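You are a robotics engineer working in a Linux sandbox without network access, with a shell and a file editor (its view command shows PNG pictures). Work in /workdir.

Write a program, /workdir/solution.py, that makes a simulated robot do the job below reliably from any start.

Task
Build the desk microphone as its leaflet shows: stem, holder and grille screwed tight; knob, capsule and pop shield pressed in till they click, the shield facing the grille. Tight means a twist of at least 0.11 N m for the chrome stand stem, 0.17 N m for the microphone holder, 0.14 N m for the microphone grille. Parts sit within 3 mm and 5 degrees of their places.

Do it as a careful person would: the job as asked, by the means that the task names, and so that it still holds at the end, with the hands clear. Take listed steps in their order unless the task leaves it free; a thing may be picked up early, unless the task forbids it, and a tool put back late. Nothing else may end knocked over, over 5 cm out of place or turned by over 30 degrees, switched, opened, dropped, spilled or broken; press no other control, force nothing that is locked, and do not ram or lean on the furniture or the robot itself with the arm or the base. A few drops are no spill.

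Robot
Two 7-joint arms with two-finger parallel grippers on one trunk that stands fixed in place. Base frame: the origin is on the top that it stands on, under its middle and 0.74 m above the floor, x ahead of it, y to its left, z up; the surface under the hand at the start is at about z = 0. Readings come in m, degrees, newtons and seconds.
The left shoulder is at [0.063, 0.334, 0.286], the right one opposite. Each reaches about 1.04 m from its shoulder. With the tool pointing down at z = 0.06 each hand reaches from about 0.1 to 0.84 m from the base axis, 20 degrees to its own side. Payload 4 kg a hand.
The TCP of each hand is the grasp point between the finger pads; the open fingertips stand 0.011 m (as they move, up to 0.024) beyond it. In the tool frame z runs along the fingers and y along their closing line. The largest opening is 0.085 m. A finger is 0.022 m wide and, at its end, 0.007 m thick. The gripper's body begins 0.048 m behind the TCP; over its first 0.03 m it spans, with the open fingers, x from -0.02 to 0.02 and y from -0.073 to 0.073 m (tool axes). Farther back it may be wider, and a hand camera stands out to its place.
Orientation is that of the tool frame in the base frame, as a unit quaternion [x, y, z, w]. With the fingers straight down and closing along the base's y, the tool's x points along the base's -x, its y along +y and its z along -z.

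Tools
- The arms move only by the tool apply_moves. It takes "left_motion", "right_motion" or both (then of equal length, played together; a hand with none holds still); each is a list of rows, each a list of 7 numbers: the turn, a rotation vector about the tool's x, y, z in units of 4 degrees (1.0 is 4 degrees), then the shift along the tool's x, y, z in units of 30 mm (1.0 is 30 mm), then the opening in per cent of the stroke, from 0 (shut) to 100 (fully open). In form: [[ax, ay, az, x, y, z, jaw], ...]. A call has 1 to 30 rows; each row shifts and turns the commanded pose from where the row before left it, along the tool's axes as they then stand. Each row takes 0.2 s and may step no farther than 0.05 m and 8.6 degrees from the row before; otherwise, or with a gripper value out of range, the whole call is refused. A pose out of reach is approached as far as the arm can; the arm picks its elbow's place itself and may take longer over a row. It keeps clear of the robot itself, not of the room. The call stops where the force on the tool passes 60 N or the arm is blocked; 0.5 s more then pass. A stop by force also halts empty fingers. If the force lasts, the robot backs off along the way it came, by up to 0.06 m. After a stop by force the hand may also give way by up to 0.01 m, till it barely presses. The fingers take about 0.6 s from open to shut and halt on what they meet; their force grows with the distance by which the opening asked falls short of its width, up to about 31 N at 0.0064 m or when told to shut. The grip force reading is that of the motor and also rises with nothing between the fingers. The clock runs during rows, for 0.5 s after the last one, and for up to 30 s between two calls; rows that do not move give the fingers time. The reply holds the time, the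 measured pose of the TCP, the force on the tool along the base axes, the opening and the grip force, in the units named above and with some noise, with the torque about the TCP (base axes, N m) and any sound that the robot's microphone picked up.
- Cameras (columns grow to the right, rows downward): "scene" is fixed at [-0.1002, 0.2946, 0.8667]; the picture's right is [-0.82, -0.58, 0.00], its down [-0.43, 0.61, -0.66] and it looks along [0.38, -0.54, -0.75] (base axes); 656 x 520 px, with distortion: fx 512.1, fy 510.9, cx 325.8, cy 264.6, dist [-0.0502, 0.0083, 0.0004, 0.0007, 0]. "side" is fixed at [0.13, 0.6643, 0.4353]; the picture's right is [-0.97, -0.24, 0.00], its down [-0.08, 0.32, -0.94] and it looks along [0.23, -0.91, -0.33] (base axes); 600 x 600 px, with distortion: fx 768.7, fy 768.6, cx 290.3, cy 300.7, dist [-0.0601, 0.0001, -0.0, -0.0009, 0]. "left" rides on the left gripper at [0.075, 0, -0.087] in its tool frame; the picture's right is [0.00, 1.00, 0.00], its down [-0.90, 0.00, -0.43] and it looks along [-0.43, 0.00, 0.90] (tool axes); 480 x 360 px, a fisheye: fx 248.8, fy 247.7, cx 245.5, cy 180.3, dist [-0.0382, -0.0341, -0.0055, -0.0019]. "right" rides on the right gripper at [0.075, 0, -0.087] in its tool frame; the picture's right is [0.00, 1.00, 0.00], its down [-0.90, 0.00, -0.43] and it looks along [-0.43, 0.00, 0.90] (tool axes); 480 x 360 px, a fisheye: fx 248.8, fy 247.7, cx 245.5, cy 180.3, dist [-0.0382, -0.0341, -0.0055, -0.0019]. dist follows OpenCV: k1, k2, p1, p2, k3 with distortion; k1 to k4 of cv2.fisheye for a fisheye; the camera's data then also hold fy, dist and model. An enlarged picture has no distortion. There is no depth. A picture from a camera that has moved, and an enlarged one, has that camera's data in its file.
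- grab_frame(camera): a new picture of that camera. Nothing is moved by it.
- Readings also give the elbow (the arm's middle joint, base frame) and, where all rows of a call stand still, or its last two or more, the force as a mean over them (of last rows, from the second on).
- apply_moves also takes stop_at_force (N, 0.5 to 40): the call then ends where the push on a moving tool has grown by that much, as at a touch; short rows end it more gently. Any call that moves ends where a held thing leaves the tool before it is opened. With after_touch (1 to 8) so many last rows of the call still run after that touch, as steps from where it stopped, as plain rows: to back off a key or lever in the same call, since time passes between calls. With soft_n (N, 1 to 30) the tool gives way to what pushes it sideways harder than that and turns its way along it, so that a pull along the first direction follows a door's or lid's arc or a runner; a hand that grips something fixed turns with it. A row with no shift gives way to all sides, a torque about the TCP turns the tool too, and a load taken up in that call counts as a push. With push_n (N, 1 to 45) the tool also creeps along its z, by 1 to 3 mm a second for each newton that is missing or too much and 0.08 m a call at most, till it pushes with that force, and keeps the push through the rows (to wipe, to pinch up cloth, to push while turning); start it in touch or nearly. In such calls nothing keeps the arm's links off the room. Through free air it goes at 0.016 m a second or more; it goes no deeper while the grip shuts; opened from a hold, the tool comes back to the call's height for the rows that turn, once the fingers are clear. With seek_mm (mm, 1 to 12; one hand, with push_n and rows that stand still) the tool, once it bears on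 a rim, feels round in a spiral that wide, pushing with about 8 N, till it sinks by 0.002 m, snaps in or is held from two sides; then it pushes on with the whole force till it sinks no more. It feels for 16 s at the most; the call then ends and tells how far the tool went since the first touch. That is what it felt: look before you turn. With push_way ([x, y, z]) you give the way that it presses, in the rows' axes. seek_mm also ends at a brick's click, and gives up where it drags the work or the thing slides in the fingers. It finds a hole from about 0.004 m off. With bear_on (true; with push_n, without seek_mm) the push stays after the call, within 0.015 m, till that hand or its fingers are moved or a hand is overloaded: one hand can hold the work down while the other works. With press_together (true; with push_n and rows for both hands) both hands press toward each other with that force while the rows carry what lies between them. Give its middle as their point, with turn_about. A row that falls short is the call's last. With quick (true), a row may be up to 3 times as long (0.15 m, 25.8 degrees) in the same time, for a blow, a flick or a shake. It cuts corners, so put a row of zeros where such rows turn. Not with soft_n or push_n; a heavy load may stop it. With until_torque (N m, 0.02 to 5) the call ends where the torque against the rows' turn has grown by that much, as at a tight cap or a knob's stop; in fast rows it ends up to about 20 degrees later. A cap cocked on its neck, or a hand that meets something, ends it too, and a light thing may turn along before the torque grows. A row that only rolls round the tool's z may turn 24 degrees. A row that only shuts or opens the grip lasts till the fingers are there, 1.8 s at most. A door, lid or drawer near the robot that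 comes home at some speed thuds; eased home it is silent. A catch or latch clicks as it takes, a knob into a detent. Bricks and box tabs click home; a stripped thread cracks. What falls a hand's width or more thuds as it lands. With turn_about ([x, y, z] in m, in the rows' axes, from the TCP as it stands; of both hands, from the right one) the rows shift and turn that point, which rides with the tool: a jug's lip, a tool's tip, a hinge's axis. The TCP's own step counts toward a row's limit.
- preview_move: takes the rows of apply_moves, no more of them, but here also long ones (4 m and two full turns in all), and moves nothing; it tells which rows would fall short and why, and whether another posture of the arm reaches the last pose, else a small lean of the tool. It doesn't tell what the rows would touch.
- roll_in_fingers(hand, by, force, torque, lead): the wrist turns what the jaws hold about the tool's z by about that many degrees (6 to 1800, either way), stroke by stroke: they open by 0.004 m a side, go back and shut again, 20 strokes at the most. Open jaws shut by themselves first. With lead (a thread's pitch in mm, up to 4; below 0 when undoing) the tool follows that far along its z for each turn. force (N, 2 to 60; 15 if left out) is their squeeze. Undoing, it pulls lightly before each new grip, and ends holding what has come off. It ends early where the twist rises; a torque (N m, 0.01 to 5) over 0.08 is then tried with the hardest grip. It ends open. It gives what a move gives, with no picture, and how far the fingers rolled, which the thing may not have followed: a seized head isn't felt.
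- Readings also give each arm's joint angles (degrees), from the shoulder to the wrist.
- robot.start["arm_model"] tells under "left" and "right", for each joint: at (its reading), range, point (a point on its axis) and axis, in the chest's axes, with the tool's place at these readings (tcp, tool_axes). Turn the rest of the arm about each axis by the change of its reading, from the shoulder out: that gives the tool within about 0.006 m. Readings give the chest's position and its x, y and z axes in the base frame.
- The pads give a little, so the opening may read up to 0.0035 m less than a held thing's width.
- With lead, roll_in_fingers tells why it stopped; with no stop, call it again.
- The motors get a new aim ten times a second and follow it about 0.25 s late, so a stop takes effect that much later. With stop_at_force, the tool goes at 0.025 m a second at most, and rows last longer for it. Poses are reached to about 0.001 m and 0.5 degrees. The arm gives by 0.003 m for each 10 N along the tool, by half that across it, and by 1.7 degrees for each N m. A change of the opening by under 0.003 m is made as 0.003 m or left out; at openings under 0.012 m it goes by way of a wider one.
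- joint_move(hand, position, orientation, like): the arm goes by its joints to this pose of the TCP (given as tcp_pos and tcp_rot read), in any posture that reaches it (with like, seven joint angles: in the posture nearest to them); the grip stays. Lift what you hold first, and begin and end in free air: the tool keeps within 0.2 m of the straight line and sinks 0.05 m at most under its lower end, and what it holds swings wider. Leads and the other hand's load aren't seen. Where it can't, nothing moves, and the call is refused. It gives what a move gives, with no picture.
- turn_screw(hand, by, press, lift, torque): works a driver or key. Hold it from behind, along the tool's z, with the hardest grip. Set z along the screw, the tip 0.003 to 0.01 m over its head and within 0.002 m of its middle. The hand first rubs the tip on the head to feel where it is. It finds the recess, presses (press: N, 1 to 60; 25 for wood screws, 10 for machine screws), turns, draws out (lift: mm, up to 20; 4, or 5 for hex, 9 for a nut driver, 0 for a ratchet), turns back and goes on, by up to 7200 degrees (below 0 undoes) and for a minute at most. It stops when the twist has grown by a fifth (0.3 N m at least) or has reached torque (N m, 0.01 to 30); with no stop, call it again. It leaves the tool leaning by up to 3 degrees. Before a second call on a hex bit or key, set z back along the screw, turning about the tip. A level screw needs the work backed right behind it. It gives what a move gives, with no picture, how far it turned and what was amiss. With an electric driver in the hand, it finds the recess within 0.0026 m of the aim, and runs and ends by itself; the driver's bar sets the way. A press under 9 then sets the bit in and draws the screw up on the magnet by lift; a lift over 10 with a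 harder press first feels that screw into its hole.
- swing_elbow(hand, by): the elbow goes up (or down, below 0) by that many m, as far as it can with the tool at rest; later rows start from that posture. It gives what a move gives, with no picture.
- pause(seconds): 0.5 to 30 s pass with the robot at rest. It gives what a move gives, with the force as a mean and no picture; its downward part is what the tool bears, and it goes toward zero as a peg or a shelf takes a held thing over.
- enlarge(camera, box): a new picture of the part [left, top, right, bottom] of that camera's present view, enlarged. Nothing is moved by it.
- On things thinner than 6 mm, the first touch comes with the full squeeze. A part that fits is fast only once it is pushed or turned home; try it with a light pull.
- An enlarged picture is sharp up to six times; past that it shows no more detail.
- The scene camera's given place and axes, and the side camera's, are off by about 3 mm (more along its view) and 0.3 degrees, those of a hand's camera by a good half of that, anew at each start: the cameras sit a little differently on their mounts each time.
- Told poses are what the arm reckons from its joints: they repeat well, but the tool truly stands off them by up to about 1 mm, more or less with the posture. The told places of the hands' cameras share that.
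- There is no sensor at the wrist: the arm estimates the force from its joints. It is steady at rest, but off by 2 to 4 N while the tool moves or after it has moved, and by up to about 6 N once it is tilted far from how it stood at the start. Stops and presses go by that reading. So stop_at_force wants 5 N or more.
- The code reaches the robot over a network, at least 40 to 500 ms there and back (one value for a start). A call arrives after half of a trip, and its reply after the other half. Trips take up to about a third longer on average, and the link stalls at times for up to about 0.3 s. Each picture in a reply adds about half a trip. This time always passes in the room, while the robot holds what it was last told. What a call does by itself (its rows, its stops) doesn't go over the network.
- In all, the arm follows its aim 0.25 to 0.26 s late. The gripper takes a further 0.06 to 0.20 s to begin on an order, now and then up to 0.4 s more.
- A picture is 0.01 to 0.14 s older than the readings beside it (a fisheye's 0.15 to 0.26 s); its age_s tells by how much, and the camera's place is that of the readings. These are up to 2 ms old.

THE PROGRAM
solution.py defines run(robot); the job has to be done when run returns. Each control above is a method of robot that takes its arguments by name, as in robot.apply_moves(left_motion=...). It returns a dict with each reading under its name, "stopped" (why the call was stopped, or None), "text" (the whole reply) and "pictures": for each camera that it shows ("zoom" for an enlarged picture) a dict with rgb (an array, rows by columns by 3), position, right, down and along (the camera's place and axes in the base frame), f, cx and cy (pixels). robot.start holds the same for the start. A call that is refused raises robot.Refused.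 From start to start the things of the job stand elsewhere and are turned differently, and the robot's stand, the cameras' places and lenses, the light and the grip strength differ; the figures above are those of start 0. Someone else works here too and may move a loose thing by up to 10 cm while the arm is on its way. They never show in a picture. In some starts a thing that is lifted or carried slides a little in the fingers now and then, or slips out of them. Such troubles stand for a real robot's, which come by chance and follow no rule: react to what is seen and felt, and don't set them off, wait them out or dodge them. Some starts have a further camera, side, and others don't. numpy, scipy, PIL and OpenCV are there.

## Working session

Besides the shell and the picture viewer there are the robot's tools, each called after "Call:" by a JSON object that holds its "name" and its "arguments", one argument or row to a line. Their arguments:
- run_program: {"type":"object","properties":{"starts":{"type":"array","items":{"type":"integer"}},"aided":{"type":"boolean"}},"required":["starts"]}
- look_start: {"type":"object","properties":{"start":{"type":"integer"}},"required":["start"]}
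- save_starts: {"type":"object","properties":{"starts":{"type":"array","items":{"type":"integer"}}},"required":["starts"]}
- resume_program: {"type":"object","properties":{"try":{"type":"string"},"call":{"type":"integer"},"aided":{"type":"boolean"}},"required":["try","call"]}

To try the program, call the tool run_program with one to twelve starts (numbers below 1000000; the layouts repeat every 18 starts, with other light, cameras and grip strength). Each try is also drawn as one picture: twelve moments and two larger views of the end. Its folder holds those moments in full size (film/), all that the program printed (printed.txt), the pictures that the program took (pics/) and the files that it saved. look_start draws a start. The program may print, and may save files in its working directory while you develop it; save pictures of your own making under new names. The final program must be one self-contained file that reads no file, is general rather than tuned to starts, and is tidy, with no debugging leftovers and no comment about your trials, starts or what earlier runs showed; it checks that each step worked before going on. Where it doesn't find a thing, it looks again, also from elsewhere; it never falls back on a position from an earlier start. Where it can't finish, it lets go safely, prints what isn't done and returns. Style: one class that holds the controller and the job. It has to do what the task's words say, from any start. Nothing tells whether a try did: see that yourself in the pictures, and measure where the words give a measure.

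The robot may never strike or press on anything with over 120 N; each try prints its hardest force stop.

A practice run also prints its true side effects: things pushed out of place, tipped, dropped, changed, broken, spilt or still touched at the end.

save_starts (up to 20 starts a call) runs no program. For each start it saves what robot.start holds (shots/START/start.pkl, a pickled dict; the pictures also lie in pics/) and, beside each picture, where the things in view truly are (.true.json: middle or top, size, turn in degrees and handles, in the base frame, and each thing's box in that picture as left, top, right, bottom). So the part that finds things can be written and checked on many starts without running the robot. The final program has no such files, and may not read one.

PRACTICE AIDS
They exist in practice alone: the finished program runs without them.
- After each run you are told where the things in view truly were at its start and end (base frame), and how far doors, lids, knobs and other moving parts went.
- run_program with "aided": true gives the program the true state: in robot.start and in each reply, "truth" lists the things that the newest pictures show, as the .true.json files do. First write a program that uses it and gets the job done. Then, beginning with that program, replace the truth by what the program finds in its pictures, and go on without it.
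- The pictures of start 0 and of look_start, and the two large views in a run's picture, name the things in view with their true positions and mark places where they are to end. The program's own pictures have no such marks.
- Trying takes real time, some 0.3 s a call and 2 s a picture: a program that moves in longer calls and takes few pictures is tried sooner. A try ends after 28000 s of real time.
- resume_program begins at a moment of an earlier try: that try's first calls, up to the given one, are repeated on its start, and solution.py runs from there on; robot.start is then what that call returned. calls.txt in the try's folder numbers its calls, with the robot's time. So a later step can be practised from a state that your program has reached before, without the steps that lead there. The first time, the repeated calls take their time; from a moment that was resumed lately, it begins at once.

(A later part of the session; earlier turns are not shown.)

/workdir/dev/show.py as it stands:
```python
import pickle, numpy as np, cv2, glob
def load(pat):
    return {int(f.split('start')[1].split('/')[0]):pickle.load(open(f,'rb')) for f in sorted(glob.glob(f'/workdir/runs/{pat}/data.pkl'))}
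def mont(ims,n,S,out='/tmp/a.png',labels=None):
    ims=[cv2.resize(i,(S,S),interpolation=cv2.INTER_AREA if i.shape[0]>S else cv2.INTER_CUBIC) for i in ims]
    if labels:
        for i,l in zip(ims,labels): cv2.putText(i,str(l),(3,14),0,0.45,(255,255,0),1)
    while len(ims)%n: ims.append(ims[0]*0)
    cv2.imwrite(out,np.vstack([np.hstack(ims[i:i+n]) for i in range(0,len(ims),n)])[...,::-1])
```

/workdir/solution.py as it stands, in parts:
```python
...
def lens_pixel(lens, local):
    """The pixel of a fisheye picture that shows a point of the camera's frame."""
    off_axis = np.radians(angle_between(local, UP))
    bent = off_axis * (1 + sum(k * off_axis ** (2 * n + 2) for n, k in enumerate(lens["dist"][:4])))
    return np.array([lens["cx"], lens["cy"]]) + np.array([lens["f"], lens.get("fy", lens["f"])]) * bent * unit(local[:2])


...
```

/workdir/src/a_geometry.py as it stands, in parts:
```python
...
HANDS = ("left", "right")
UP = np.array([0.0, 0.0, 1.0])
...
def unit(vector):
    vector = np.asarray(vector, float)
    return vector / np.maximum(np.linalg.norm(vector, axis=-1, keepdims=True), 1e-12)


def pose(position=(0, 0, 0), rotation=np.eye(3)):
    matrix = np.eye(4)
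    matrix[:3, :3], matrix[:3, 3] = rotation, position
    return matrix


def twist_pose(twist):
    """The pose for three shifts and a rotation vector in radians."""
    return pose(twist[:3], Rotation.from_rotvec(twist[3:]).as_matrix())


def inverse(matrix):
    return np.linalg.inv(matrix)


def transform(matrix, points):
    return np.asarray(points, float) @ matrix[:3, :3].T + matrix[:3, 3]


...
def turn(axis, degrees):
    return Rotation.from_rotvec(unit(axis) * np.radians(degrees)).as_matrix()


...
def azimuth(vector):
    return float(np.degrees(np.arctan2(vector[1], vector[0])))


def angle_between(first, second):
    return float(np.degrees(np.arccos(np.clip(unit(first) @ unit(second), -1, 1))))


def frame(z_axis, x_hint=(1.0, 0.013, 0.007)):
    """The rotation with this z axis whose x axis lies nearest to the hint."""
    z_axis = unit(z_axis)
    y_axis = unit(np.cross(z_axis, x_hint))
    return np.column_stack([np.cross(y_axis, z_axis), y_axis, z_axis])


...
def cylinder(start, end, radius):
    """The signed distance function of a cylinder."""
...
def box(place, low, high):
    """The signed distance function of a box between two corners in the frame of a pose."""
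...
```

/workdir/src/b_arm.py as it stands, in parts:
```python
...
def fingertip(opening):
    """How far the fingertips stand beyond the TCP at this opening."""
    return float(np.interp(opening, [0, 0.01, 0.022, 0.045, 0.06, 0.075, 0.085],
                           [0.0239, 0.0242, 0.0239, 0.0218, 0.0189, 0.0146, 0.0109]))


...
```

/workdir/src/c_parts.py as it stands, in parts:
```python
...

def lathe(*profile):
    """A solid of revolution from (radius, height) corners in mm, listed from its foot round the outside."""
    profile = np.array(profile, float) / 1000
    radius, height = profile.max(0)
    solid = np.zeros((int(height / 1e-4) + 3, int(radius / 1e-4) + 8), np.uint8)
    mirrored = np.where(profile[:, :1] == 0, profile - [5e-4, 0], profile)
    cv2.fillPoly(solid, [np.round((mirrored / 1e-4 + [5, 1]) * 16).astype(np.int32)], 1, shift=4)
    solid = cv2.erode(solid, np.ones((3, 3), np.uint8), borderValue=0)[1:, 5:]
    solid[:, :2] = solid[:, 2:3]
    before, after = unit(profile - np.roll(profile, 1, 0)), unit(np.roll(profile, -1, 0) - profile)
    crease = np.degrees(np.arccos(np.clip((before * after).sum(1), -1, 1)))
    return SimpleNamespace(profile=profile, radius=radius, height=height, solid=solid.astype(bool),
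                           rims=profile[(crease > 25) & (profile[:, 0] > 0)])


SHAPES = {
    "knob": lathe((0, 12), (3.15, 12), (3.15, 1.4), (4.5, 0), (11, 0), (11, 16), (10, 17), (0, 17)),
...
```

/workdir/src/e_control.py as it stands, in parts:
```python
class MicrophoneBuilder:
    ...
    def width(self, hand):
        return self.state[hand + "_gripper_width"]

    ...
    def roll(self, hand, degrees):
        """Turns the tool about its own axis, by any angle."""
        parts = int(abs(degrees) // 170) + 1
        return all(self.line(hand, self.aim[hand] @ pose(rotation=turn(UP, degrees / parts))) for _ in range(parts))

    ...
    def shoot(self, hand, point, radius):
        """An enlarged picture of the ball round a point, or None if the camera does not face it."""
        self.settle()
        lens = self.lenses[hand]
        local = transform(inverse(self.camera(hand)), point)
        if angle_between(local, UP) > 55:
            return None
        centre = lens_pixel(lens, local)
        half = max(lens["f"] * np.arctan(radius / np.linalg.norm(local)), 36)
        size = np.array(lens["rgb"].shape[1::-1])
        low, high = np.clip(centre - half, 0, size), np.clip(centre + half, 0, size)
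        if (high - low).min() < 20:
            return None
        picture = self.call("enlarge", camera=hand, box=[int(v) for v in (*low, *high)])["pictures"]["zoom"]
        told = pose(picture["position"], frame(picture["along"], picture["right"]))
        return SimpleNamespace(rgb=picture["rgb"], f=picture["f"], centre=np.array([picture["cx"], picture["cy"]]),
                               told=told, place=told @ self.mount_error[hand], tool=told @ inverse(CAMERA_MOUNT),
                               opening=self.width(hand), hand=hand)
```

View /tmp/a.png

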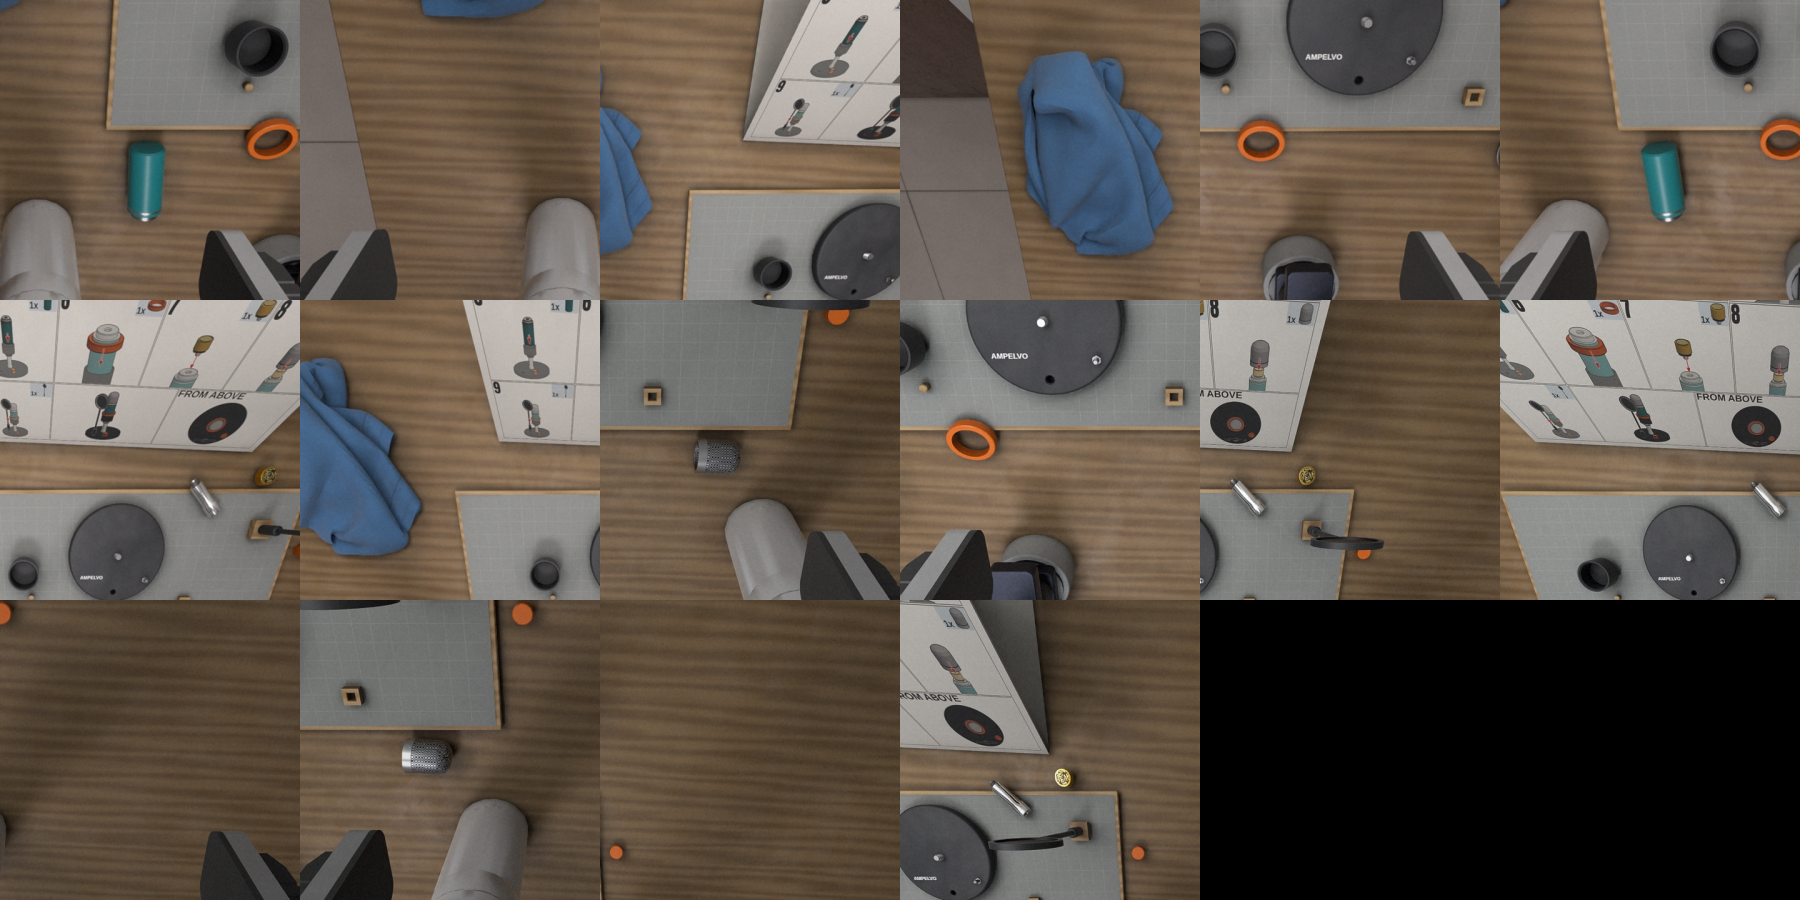

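View /tmp/b.png

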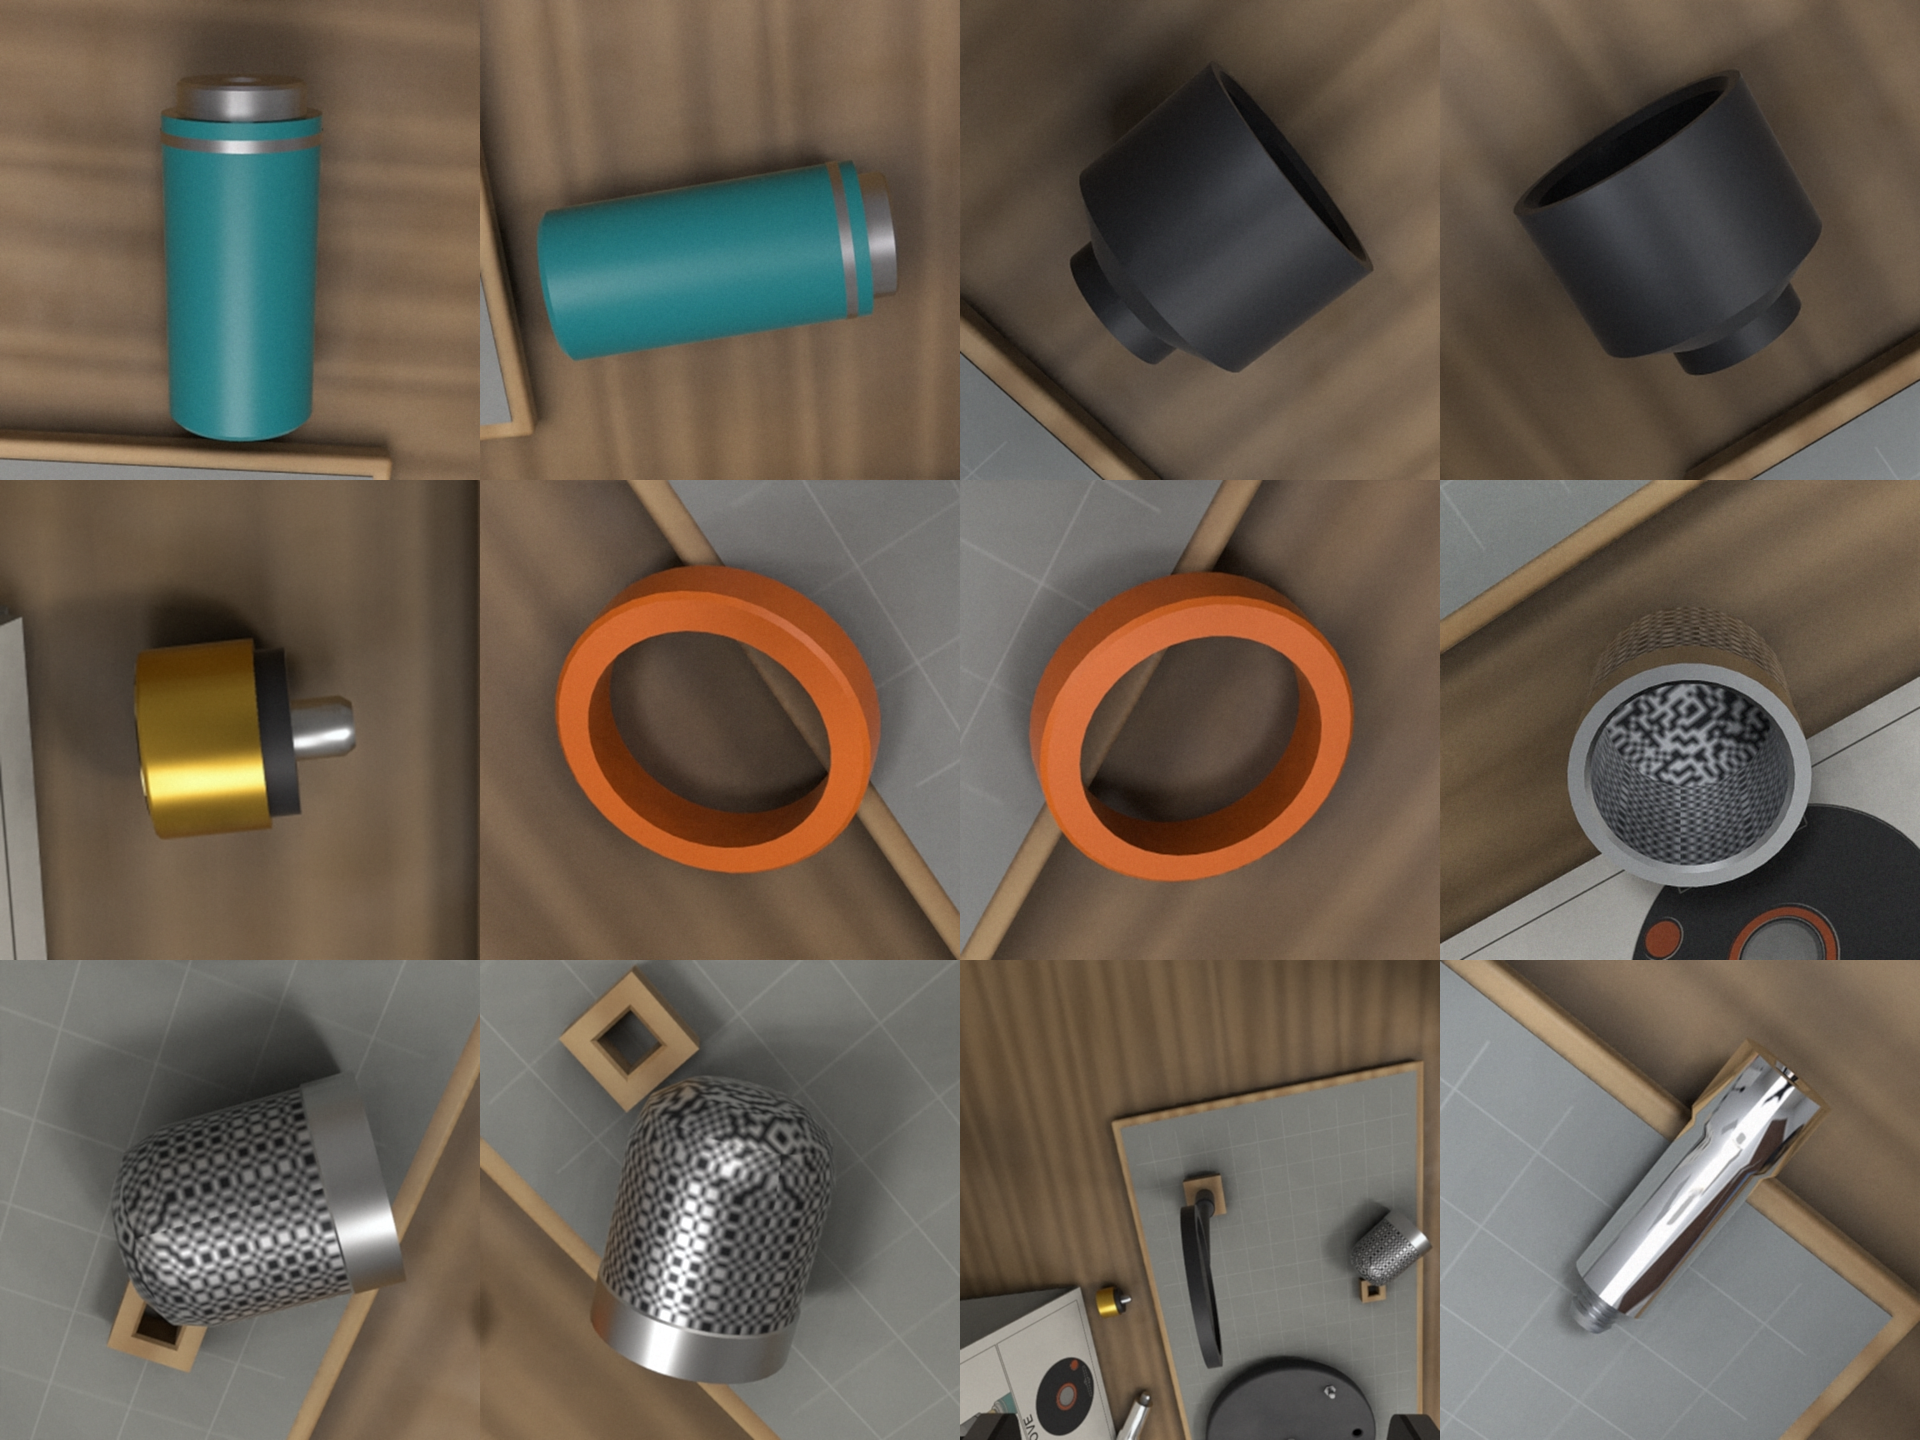

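```bash
cd /workdir/src; cat > d_vision.py <<'E'

# ---------------------------------------------------------------- seeing edges

def lens_pixel(lens, local):
    """The pixel of a fisheye picture that shows a point of the camera's frame."""
    off_axis = np.radians(angle_between(local, UP))
    bent = off_axis * (1 + sum(k * off_axis ** (2 * n + 2) for n, k in enumerate(lens["dist"][:4])))
    return np.array([lens["cx"], lens["cy"]]) + np.array([lens["f"], lens.get("fy", lens["f"])]) * bent * unit(local[:2])


def project(view, points):
    local = (np.asarray(points) - view.place[:3, 3]) @ view.place[:3, :3]
    return view.centre + view.f * local[..., :2] / np.maximum(local[..., 2:], 1e-3)


def rays(view, pixels):
    flat = (np.asarray(pixels, float) - view.centre) / view.f
    return np.concatenate([flat, np.ones_like(flat[..., :1])], -1) @ view.place[:3, :3].T


def on_level(view, pixels, height):
    """Where the pixels' rays meet the level plane at this height."""
    way = rays(view, pixels)
    return view.place[:3, 3] + way * (height - view.place[2, 3]) / np.minimum(way[..., 2:], -1e-3)


def pixel_size(view, point):
    return float((point - view.place[:3, 3]) @ view.place[:3, 2] / view.f)


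def softened(view, level):
    """The picture as floats, blurred by about 2 ** level pixels."""
    if level not in view.blurred:
        view.blurred[level] = cv2.GaussianBlur(view.rgb.astype(np.float32), (0, 0), 0.8 * 2 ** level)
    return view.blurred[level]


def sample(image, pixels):
    pixels = pixels.astype(np.float32)
    flat = pixels.reshape(len(pixels), -1, 2)
    values = cv2.remap(image, flat, None, cv2.INTER_LINEAR, borderMode=cv2.BORDER_REPLICATE)
    return values.reshape(pixels.shape[:-1] + image.shape[2:])


def hand_mask(view):
    """The pixels that the camera's own gripper covers."""
    if view.covered is None:
        half, tip = view.opening / 2, fingertip(view.opening)
        blocks = [[(x, y, z) for x in (-0.021, 0.021) for y in (-0.045, 0.045) for z in (-0.06, -0.046)]]
        for side in (-1, 1):
            blocks.append([(x, side * (half + y), z) for x in (-0.0118, 0.0118) for y in (-0.0006, 0.0078)
                           for z in (tip + 0.001, tip - 0.04)])
            blocks.append([(x, side * (half + y), z) for x in (-0.008, 0.008) for y in (0.005, 0.015)
                           for z in (tip - 0.004, tip - 0.04)])
            blocks.append([(x, side * y, z) for x in (-0.021, 0.021) for y, z in (
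                (half + 0.001, tip - 0.038), (half + 0.032, tip - 0.038), (0.075, -0.06), (0.012, -0.06))])
        view.covered = np.zeros(view.rgb.shape[:2], np.uint8)
        for block in blocks:
            corners = np.clip(project(view, transform(view.tool, block)), -8000, 8000)
            cv2.fillConvexPoly(view.covered, cv2.convexHull(corners.astype(np.int32)), 1)
    return view.covered


def in_sight(view, pixels):
    size = np.array(view.rgb.shape[1::-1])
    inside = ((pixels > 2) & (pixels < size - 3)).all(-1)
    index = np.clip(pixels, 0, size - 1).astype(int)
    return inside & (hand_mask(view)[index[..., 1], index[..., 0]] == 0)


def lathe_outline(shape, eye, spacing):
    """Points and tangents on the rims and flanks of a solid of revolution that an eye can see."""
    counts = np.maximum(2 * np.pi * shape.rims[:, 0] / spacing, 10).astype(int)
    angles = np.concatenate([(np.arange(n) + 0.5) * 2 * np.pi / n for n in counts])
    radii, heights = np.repeat(shape.rims, counts, 0).T
    slopes = np.zeros((len(angles), 2))

    starts, ways = shape.profile, np.roll(shape.profile, -1, 0) - shape.profile
    flank = (ways[:, 1] > 1e-6) & (starts[:, 0] + ways[:, 0] > 0)
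    starts, ways = starts[flank], ways[flank]
    grazing = (starts[:, 0] + ways[:, 0] / ways[:, 1] * (eye[2] - starts[:, 1])) / max(np.hypot(*eye[:2]), 1e-9)
    counts = np.where(np.abs(grazing) < 1, np.round(np.linalg.norm(ways, axis=1) / spacing), 0).astype(int)
    shares = np.concatenate([(np.arange(n) + 0.5) / max(n, 1) for n in counts] + [[]])
    along = np.repeat(starts, counts, 0) + shares[:, None] * np.repeat(ways, counts, 0)
    spread = np.repeat(np.arccos(np.clip(grazing, -1, 1)), counts)
    facing = np.arctan2(eye[1], eye[0])
    round_rim = np.arange(len(angles) + 2 * len(spread)) < len(angles)
    angles = np.concatenate([angles, facing + spread, facing - spread])
    radii, heights = np.concatenate([radii, along[:, 0], along[:, 0]]), np.concatenate([heights, along[:, 1], along[:, 1]])
    slopes = np.vstack([slopes, np.repeat(ways, counts, 0), np.repeat(ways, counts, 0)])

    cos, sin = np.cos(angles), np.sin(angles)
    points = np.column_stack([radii * cos, radii * sin, heights])
    tangents = np.column_stack([slopes[:, 0] * cos - round_rim * sin, slopes[:, 0] * sin + round_rim * cos, slopes[:, 1]])
    steps = np.hypot(2 * shape.radius, shape.height) * np.linspace(0.1, 1, 28)[:, None] ** 2
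    trail = points[:, None] + unit(eye - points)[:, None] * steps
    rows = np.clip(trail[..., 2] / 1e-4, -1, len(shape.solid) - 1).astype(int)
    columns = np.minimum(np.hypot(trail[..., 0], trail[..., 1]) / 1e-4, shape.solid.shape[1] - 1).astype(int)
    seen = ~shape.solid[rows, columns].any(1)
    return points[seen], unit(tangents[seen])


def outline(model, place, view, spacing):
    """The model's visible edges: points in the base frame, their pixels and the edges' normals there."""
    points, tangents = [], []
    for shape, offset in model.lathes:
        frame_of = place @ offset
        found = lathe_outline(shape, (view.place[:3, 3] - frame_of[:3, 3]) @ frame_of[:3, :3], spacing)
        points.append(transform(frame_of, found[0]))
        tangents.append(found[1] @ frame_of[:3, :3].T)
    for start, end in model.lines:
        start, end = transform(place, [start, end])
        count = int(np.linalg.norm(end - start) / spacing) + 1
        points.append(np.linspace(start, end, count + 2)[1:-1])
        tangents.append(np.tile(unit(end - start), (count, 1)))
    points, tangents = np.vstack(points), np.vstack(tangents)
    pixels = project(view, points)
    along = project(view, points + 1e-4 * tangents) - pixels
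    length = np.linalg.norm(along, axis=1) * pixel_size(view, place[:3, 3]) / 1e-4
    keep = in_sight(view, pixels) & (length > 0.3)
    return points[keep], pixels[keep], unit(along[keep])[:, ::-1] * [1, -1]


def edge_profiles(view, pixels, normals, step, reach=8):
    """The contrast across each edge point at offsets of -reach to reach steps along its normal."""
    image = softened(view, int(np.clip(np.round(np.log2(step)), 0, 4)))
    across = np.arange(-reach - 0.5, reach + 1)[:, None, None] * step * normals[:, None, None, :]
    along = np.array([-2, -1, 0, 1, 2])[:, None] * 1.2 * step * (normals[:, ::-1] * [1, -1])[:, None, None, :]
    colours = sample(image, pixels[:, None, None, :] + across + along).mean(2)
    contrast = np.linalg.norm(np.diff(colours, axis=1), axis=2)
    return contrast / (colours.mean((1, 2))[:, None] + 20)


def edge_equations(model, place, view, step_size, spacing):
    """Edge profiles, and how each edge moves, in steps, with the model's pose and the camera's mount."""
    points, pixels, normals = outline(model, place, view, spacing)
    if len(points) == 0:
        return np.zeros((0, 17)), np.zeros((0, 12))
    step = max(step_size / pixel_size(view, place[:3, 3]), 0.8)
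    local = (points - view.place[:3, 3]) @ view.place[:3, :3]
    slope = np.column_stack([normals, -(normals * local[:, :2]).sum(1) / local[:, 2]]) * view.f / local[:, 2:] / step
    pull = slope @ view.place[:3, :3].T
    lever = points - transform(place, model.middle)
    moves = np.hstack([pull @ place[:3, :3], np.cross(lever, pull) @ place[:3, :3], -slope, -np.cross(local, slope)])
    return edge_profiles(view, pixels, normals, step), moves


def fit(model, place, views, steps, firmness=(0.02, 0.02, 0.02, 0.5, 0.5, 0.5), mount_firmness=None, spacing=0.002):
    """Pulls a model onto the edges in the pictures, from coarse steps to fine ones.

    The firmness is how far each shift and turn in the model's own frame is expected to be off. With a
    mount_firmness the camera's mount is corrected as well, in the views themselves.
    """
    offsets = np.arange(-8, 9)
    prior = 1 / np.array([*firmness, *(mount_firmness or [1e-7] * 6)]) ** 2
    middle, total = pose(model.middle), np.zeros(12)
    for step_size in steps:
        found = [edge_equations(model, place, view, step_size, max(spacing, 3 * step_size)) for view in views]
        profiles, moves = np.vstack([f[0] for f in found]), np.vstack([f[1] for f in found])
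        if len(profiles) < 8:
            break
        strength = np.minimum(profiles, 0.08 + 0.3 * profiles) ** 3
        change = np.zeros(12)
        for window in (3.5, 2.5, 1.8, 1.4, 1.2, 1.2):
            expected = moves @ change
            likely = strength * np.exp(-0.5 * ((offsets - expected[:, None]) / window) ** 2)
            mass = likely.sum(1) + 1e-18
            found_at = likely @ offsets / mass
            weight = mass / (mass + 0.03 ** 3 + 0.1 * strength.sum(1)) / (1 + ((found_at - expected) / window) ** 2)
            change = np.linalg.solve(moves.T @ (moves * weight[:, None]) + np.diag(prior),
                                     moves.T @ (weight * found_at) - prior * total)
        total += change
        place = place @ middle @ twist_pose(change[:6]) @ inverse(middle)
        if mount_firmness:
            for view in views:
                view.place, view.covered = view.place @ twist_pose(change[6:]), None
    return place


def evidence(model, place, views, step_size=0.00025, spacing=0.0015):
    """The share of the model's edges that the pictures show where it has them, and how many points it has."""
    profiles = np.vstack([edge_equations(model, place, view, step_size, spacing)[0] for view in views])
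    if len(profiles) < 8:
        return 0.0, 0
    peak, usual = profiles[:, 7:10].max(1), np.median(profiles, 1)
    crest = peak >= 0.9 * profiles[:, 6:11].max(1)
    return float((crest * np.clip((peak - 1.5 * usual - 0.01) / (0.03 + usual), 0, 1)).mean()), len(profiles)

E
python3 - <<'E'
p='/workdir/src/c_parts.py'; s=open(p).read()
i=s.index('SHAPES = {')
s=s[:i]+'''def model(lathes=(), lines=(), middle=(0, 0, 0)):
    """What a thing's edges are made of: solids of revolution, each at a pose, and straight lines."""
    return SimpleNamespace(lathes=list(lathes), lines=list(lines), middle=np.array(middle, float))


SHAPES = {
    "knob": lathe((0, 12), (3.15, 12), (3.15, 1.4), (4.5, 0), (11, 0), (11, 16), (10, 17), (0, 17)),
    "stem": lathe((0, 13), (4.9, 13), (4.9, 1.4), (6.2, 0), (10.5, 0), (10.5, 16), (9, 19), (9, 54), (4.7, 54),
                  (4.7, 63), (3.7, 64), (0, 64)),
    "holder": lathe((0, 11), (4.9, 11), (4.9, 1.4), (6.2, 0), (13, 0), (13, 8), (25.5, 13), (25.5, 46), (23, 46),
                    (21.3, 44), (21.3, 16), (0, 16)),
    "body": lathe((0, 0), (19.5, 0), (21, 1.5), (21, 84), (17, 84), (17, 92), (16, 93), (5.3, 93), (4, 91.7), (4, 83),
                  (0, 83), painted=[(21, 77), (21, 80)]),
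    "ring": lathe((21.5, 1), (22.5, 0), (28, 0), (28, 11), (27, 12), (21.5, 12)),
    "capsule": lathe((0, 0), (3, 0), (3.75, 1), (3.75, 8), (10.5, 8), (10.5, 12), (12, 12), (12, 26), (11, 27), (0, 27),
                     painted=[(10, 27)]),
    "grille": lathe((0, 48), (17.3, 40), (17.3, 1), (18.3, 0), (21, 0), (21, 10), (20.5, 10), (20.5, 40), (17, 47), (8, 52), (0, 52)),
}
MODELS = {name: model([(shape, pose())], middle=(0, 0, shape.height / 2)) for name, shape in SHAPES.items()}

BOARD_TOP, BASE_TOP = 0.012, 0.018
SHAFT_AT, SOCKET_AT = np.array([-0.025, -0.06, BASE_TOP]), np.array([-0.06, 0, BASE_TOP])
MODELS["base"] = model([
    (lathe((0, 0), (80, 0), (80, 16), (79.4, 17.4), (78, 18), (0, 18)), pose()),
    (lathe((0, 0), (4.7, 0), (4.7, 12), (3.8, 13), (0, 13)), pose(BASE_TOP * UP)),
    (lathe((0, 0), (3, 0), (3, 13), (2.2, 14), (0, 14)), pose(SHAFT_AT)),
    (lathe((0, 0), (0, 0), (4, 0), (4, 0.01), (0, 0.01), painted=[(6, 0.01)]), pose(SOCKET_AT))], middle=BASE_TOP * UP)


def solids(name, place):
    """Distance functions that cover a thing."""
    if name == "board":
        return [box(place, (-0.115, -0.3, 0), (0.115, 0.3, 0.012))]
    if name == "base":
        return [cylinder(*transform(place, [(0, 0, 0), (0, 0, 0.02)]), 0.08), cylinder(*transform(place, [(0, 0, 0), (0, 0, 0.033)]), 0.006)]
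    if name == "leaflet":
        slope = place @ pose(rotation=turn((0, 1, 0), 30))
        return [box(slope, (0, -0.21, 0), (0.1, 0.21, 0.306)), box(place, (0.06, -0.21, 0), (0.2, 0.21, 0.1))]
    if name == "wall":
        return [box(place, (0, -2, 0), (1, 2, 2))]
    if name == "shield":
        return [cylinder(*transform(place, [(0, 0, 0), (0, 0, 0.17)]), 0.008),
                cylinder(*transform(place, [(-0.004, 0, 0.198), (0.004, 0, 0.198)]), 0.036)]
    if name.startswith('ball'): return [lambda P: np.linalg.norm(P-place[:3,3],axis=-1)-place[3,3]]
    shape = SHAPES[name]
    return [cylinder(*transform(place, [(0, 0, 0), (0, 0, shape.height)]), shape.radius)]

'''
s=s.replace("def lathe(*profile):","def lathe(*profile, painted=()):").replace("rims=profile[(crease > 25) & (profile[:, 0] > 0)])","rims=np.vstack([profile[(crease > 25) & (profile[:, 0] > 0)],\n                                           np.reshape(painted, (-1, 2)) / 1000]))")
open(p,'w').write(s)
p='/workdir/src/e_control.py'; s=open(p).read()
s=s.replace("opening=self.width(hand), hand=hand)","opening=self.width(hand), hand=hand, blurred={}, covered=None)")
open(p,'w').write(s)
E
cat >> /workdir/dev/show.py <<'E'
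def src():
    g={}
    exec(compile(''.join(open(f).read() for f in sorted(glob.glob('/workdir/src/[a-y]_*.py'))),'src','exec'),g); return g
globals().update({k:v for k,v in src().items() if not k.startswith('__')})
np.set_printoptions(precision=3,suppress=True,linewidth=170)
def views(d,*tags,hand=None,err=None):
    out=[SimpleNamespace(**{**v,'blurred':{},'covered':None}) for v in d['views'] if v['tag'] in tags and hand in(None,v['hand'])]
    for v in out: v.place=v.told@(err[v.hand] if err else np.eye(4))
    return out
def draw(v,m,place,S=1,spacing=0.001,col=(0,255,0),im=None,crop=None):
    if im is None: im=cv2.resize(v.rgb,None,fx=S,fy=S,interpolation=cv2.INTER_CUBIC)
    P,u,n=outline(m,place,v,spacing)
    for p in (u+0.5)*S-0.5: cv2.circle(im,tuple(np.round(p*16).astype(int)),10,col,-1,cv2.LINE_AA,4)
    if crop:
        c=(project(v,transform(place,m.middle))*S).astype(int); h=int(crop/pixel_size(v,place[:3,3])*S)
        im=cv2.getRectSubPix(im,(2*h,2*h),(float(c[0]),float(c[1])))
    return im
E
cat > /tmp/t.py <<'E'
import sys; sys.path.insert(0,'/workdir/dev')
from show import *
D=load('007*'); ims=[]
for s,d in D.items():
  for h in HANDS:
    V=views(d,'base','stud',hand=h); c=d['truth']['base']['centre']; P=pose([c[0],c[1],0.012])
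    P=fit(MODELS['base'],P,V,[0.001,0.0005,0.0003,0.0002,0.0001,0.0001],(0.01,0.01,1e-4,1e-4,1e-4,0.1),(0.003,)*3+(0.005,)*3)
    E=inverse(V[0].told)@V[0].place
    print(s,h,(P[:3,3]-[c[0],c[1],0.012])*1000,round(azimuth(P[:3,0]),2),E[:3,3]*1000,Rotation.from_matrix(E[:3,:3]).as_rotvec(degrees=True),evidence(MODELS['base'],P,V))
    if s==2 and h=='left': ims=[draw(v,MODELS['base'],P,2) for v in V[1::2]+V[:1]]
mont(ims,2,900)
E
python3 /tmp/t.py
```

```text
0 left [0.324 0.742 0.001] -0.18 [0.329 0.942 0.312] [ 0.298  0.107 -0.185] (0.7090927958488464, 2272)
0 right [-0.281  0.015  0.003] -0.1 [-0.022 -0.546  1.976] [0.001 0.063 0.021] (0.7275038957595825, 2202)
1 left [ 1.363  0.407 -0.008] 0.03 [-1.885  1.117  0.781] [-0.129  0.235 -0.153] (0.702138364315033, 2204)
1 right [-0.262  0.416  0.006] -0.17 [ 0.71  -3.188  3.246] [-0.685 -0.229 -0.07 ] (0.5399365425109863, 2200)
10 left [-0.086  0.404  0.002] -0.21 [ 1.592 -0.453  1.399] [ 0.268 -0.102  0.103] (0.7041467428207397, 2216)
10 right [ 0.651 -0.254 -0.001] -0.19 [-0.134  1.52   3.039] [ 0.154 -0.128  0.144] (0.7147297263145447, 2181)
2 left [-1.606 -0.499  0.003] -0.28 [-0.282  0.563  1.31 ] [0.213 0.237 0.185] (0.7069592475891113, 2224)
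2 right [-0.937 -0.457  0.004] -0.32 [ 1.915 -0.632  3.669] [ 0.053 -0.035 -0.051] (0.7214639782905579, 2222)
4 left [-1.623  0.573  0.001] -0.04 [-0.069  0.25   1.203] [-0.189  0.035  0.031] (0.7081555724143982, 2221)
4 right [-1.872  0.038  0.013] -0.14 [0.677 1.047 0.706] [ 0.278 -0.216 -0.149] (0.6729565262794495, 2217)
7 left [ 0.34  -1.072 -0.001] -0.19 [0.775 1.16  1.852] [-0.173 -0.254  0.084] (0.7109292149543762, 2189)
7 right [-0.407 -0.011 -0.001] 0.07 [ 0.423 -0.507  0.572] [ 0.001 -0.14  -0.087] (0.6551241278648376, 2191)
```

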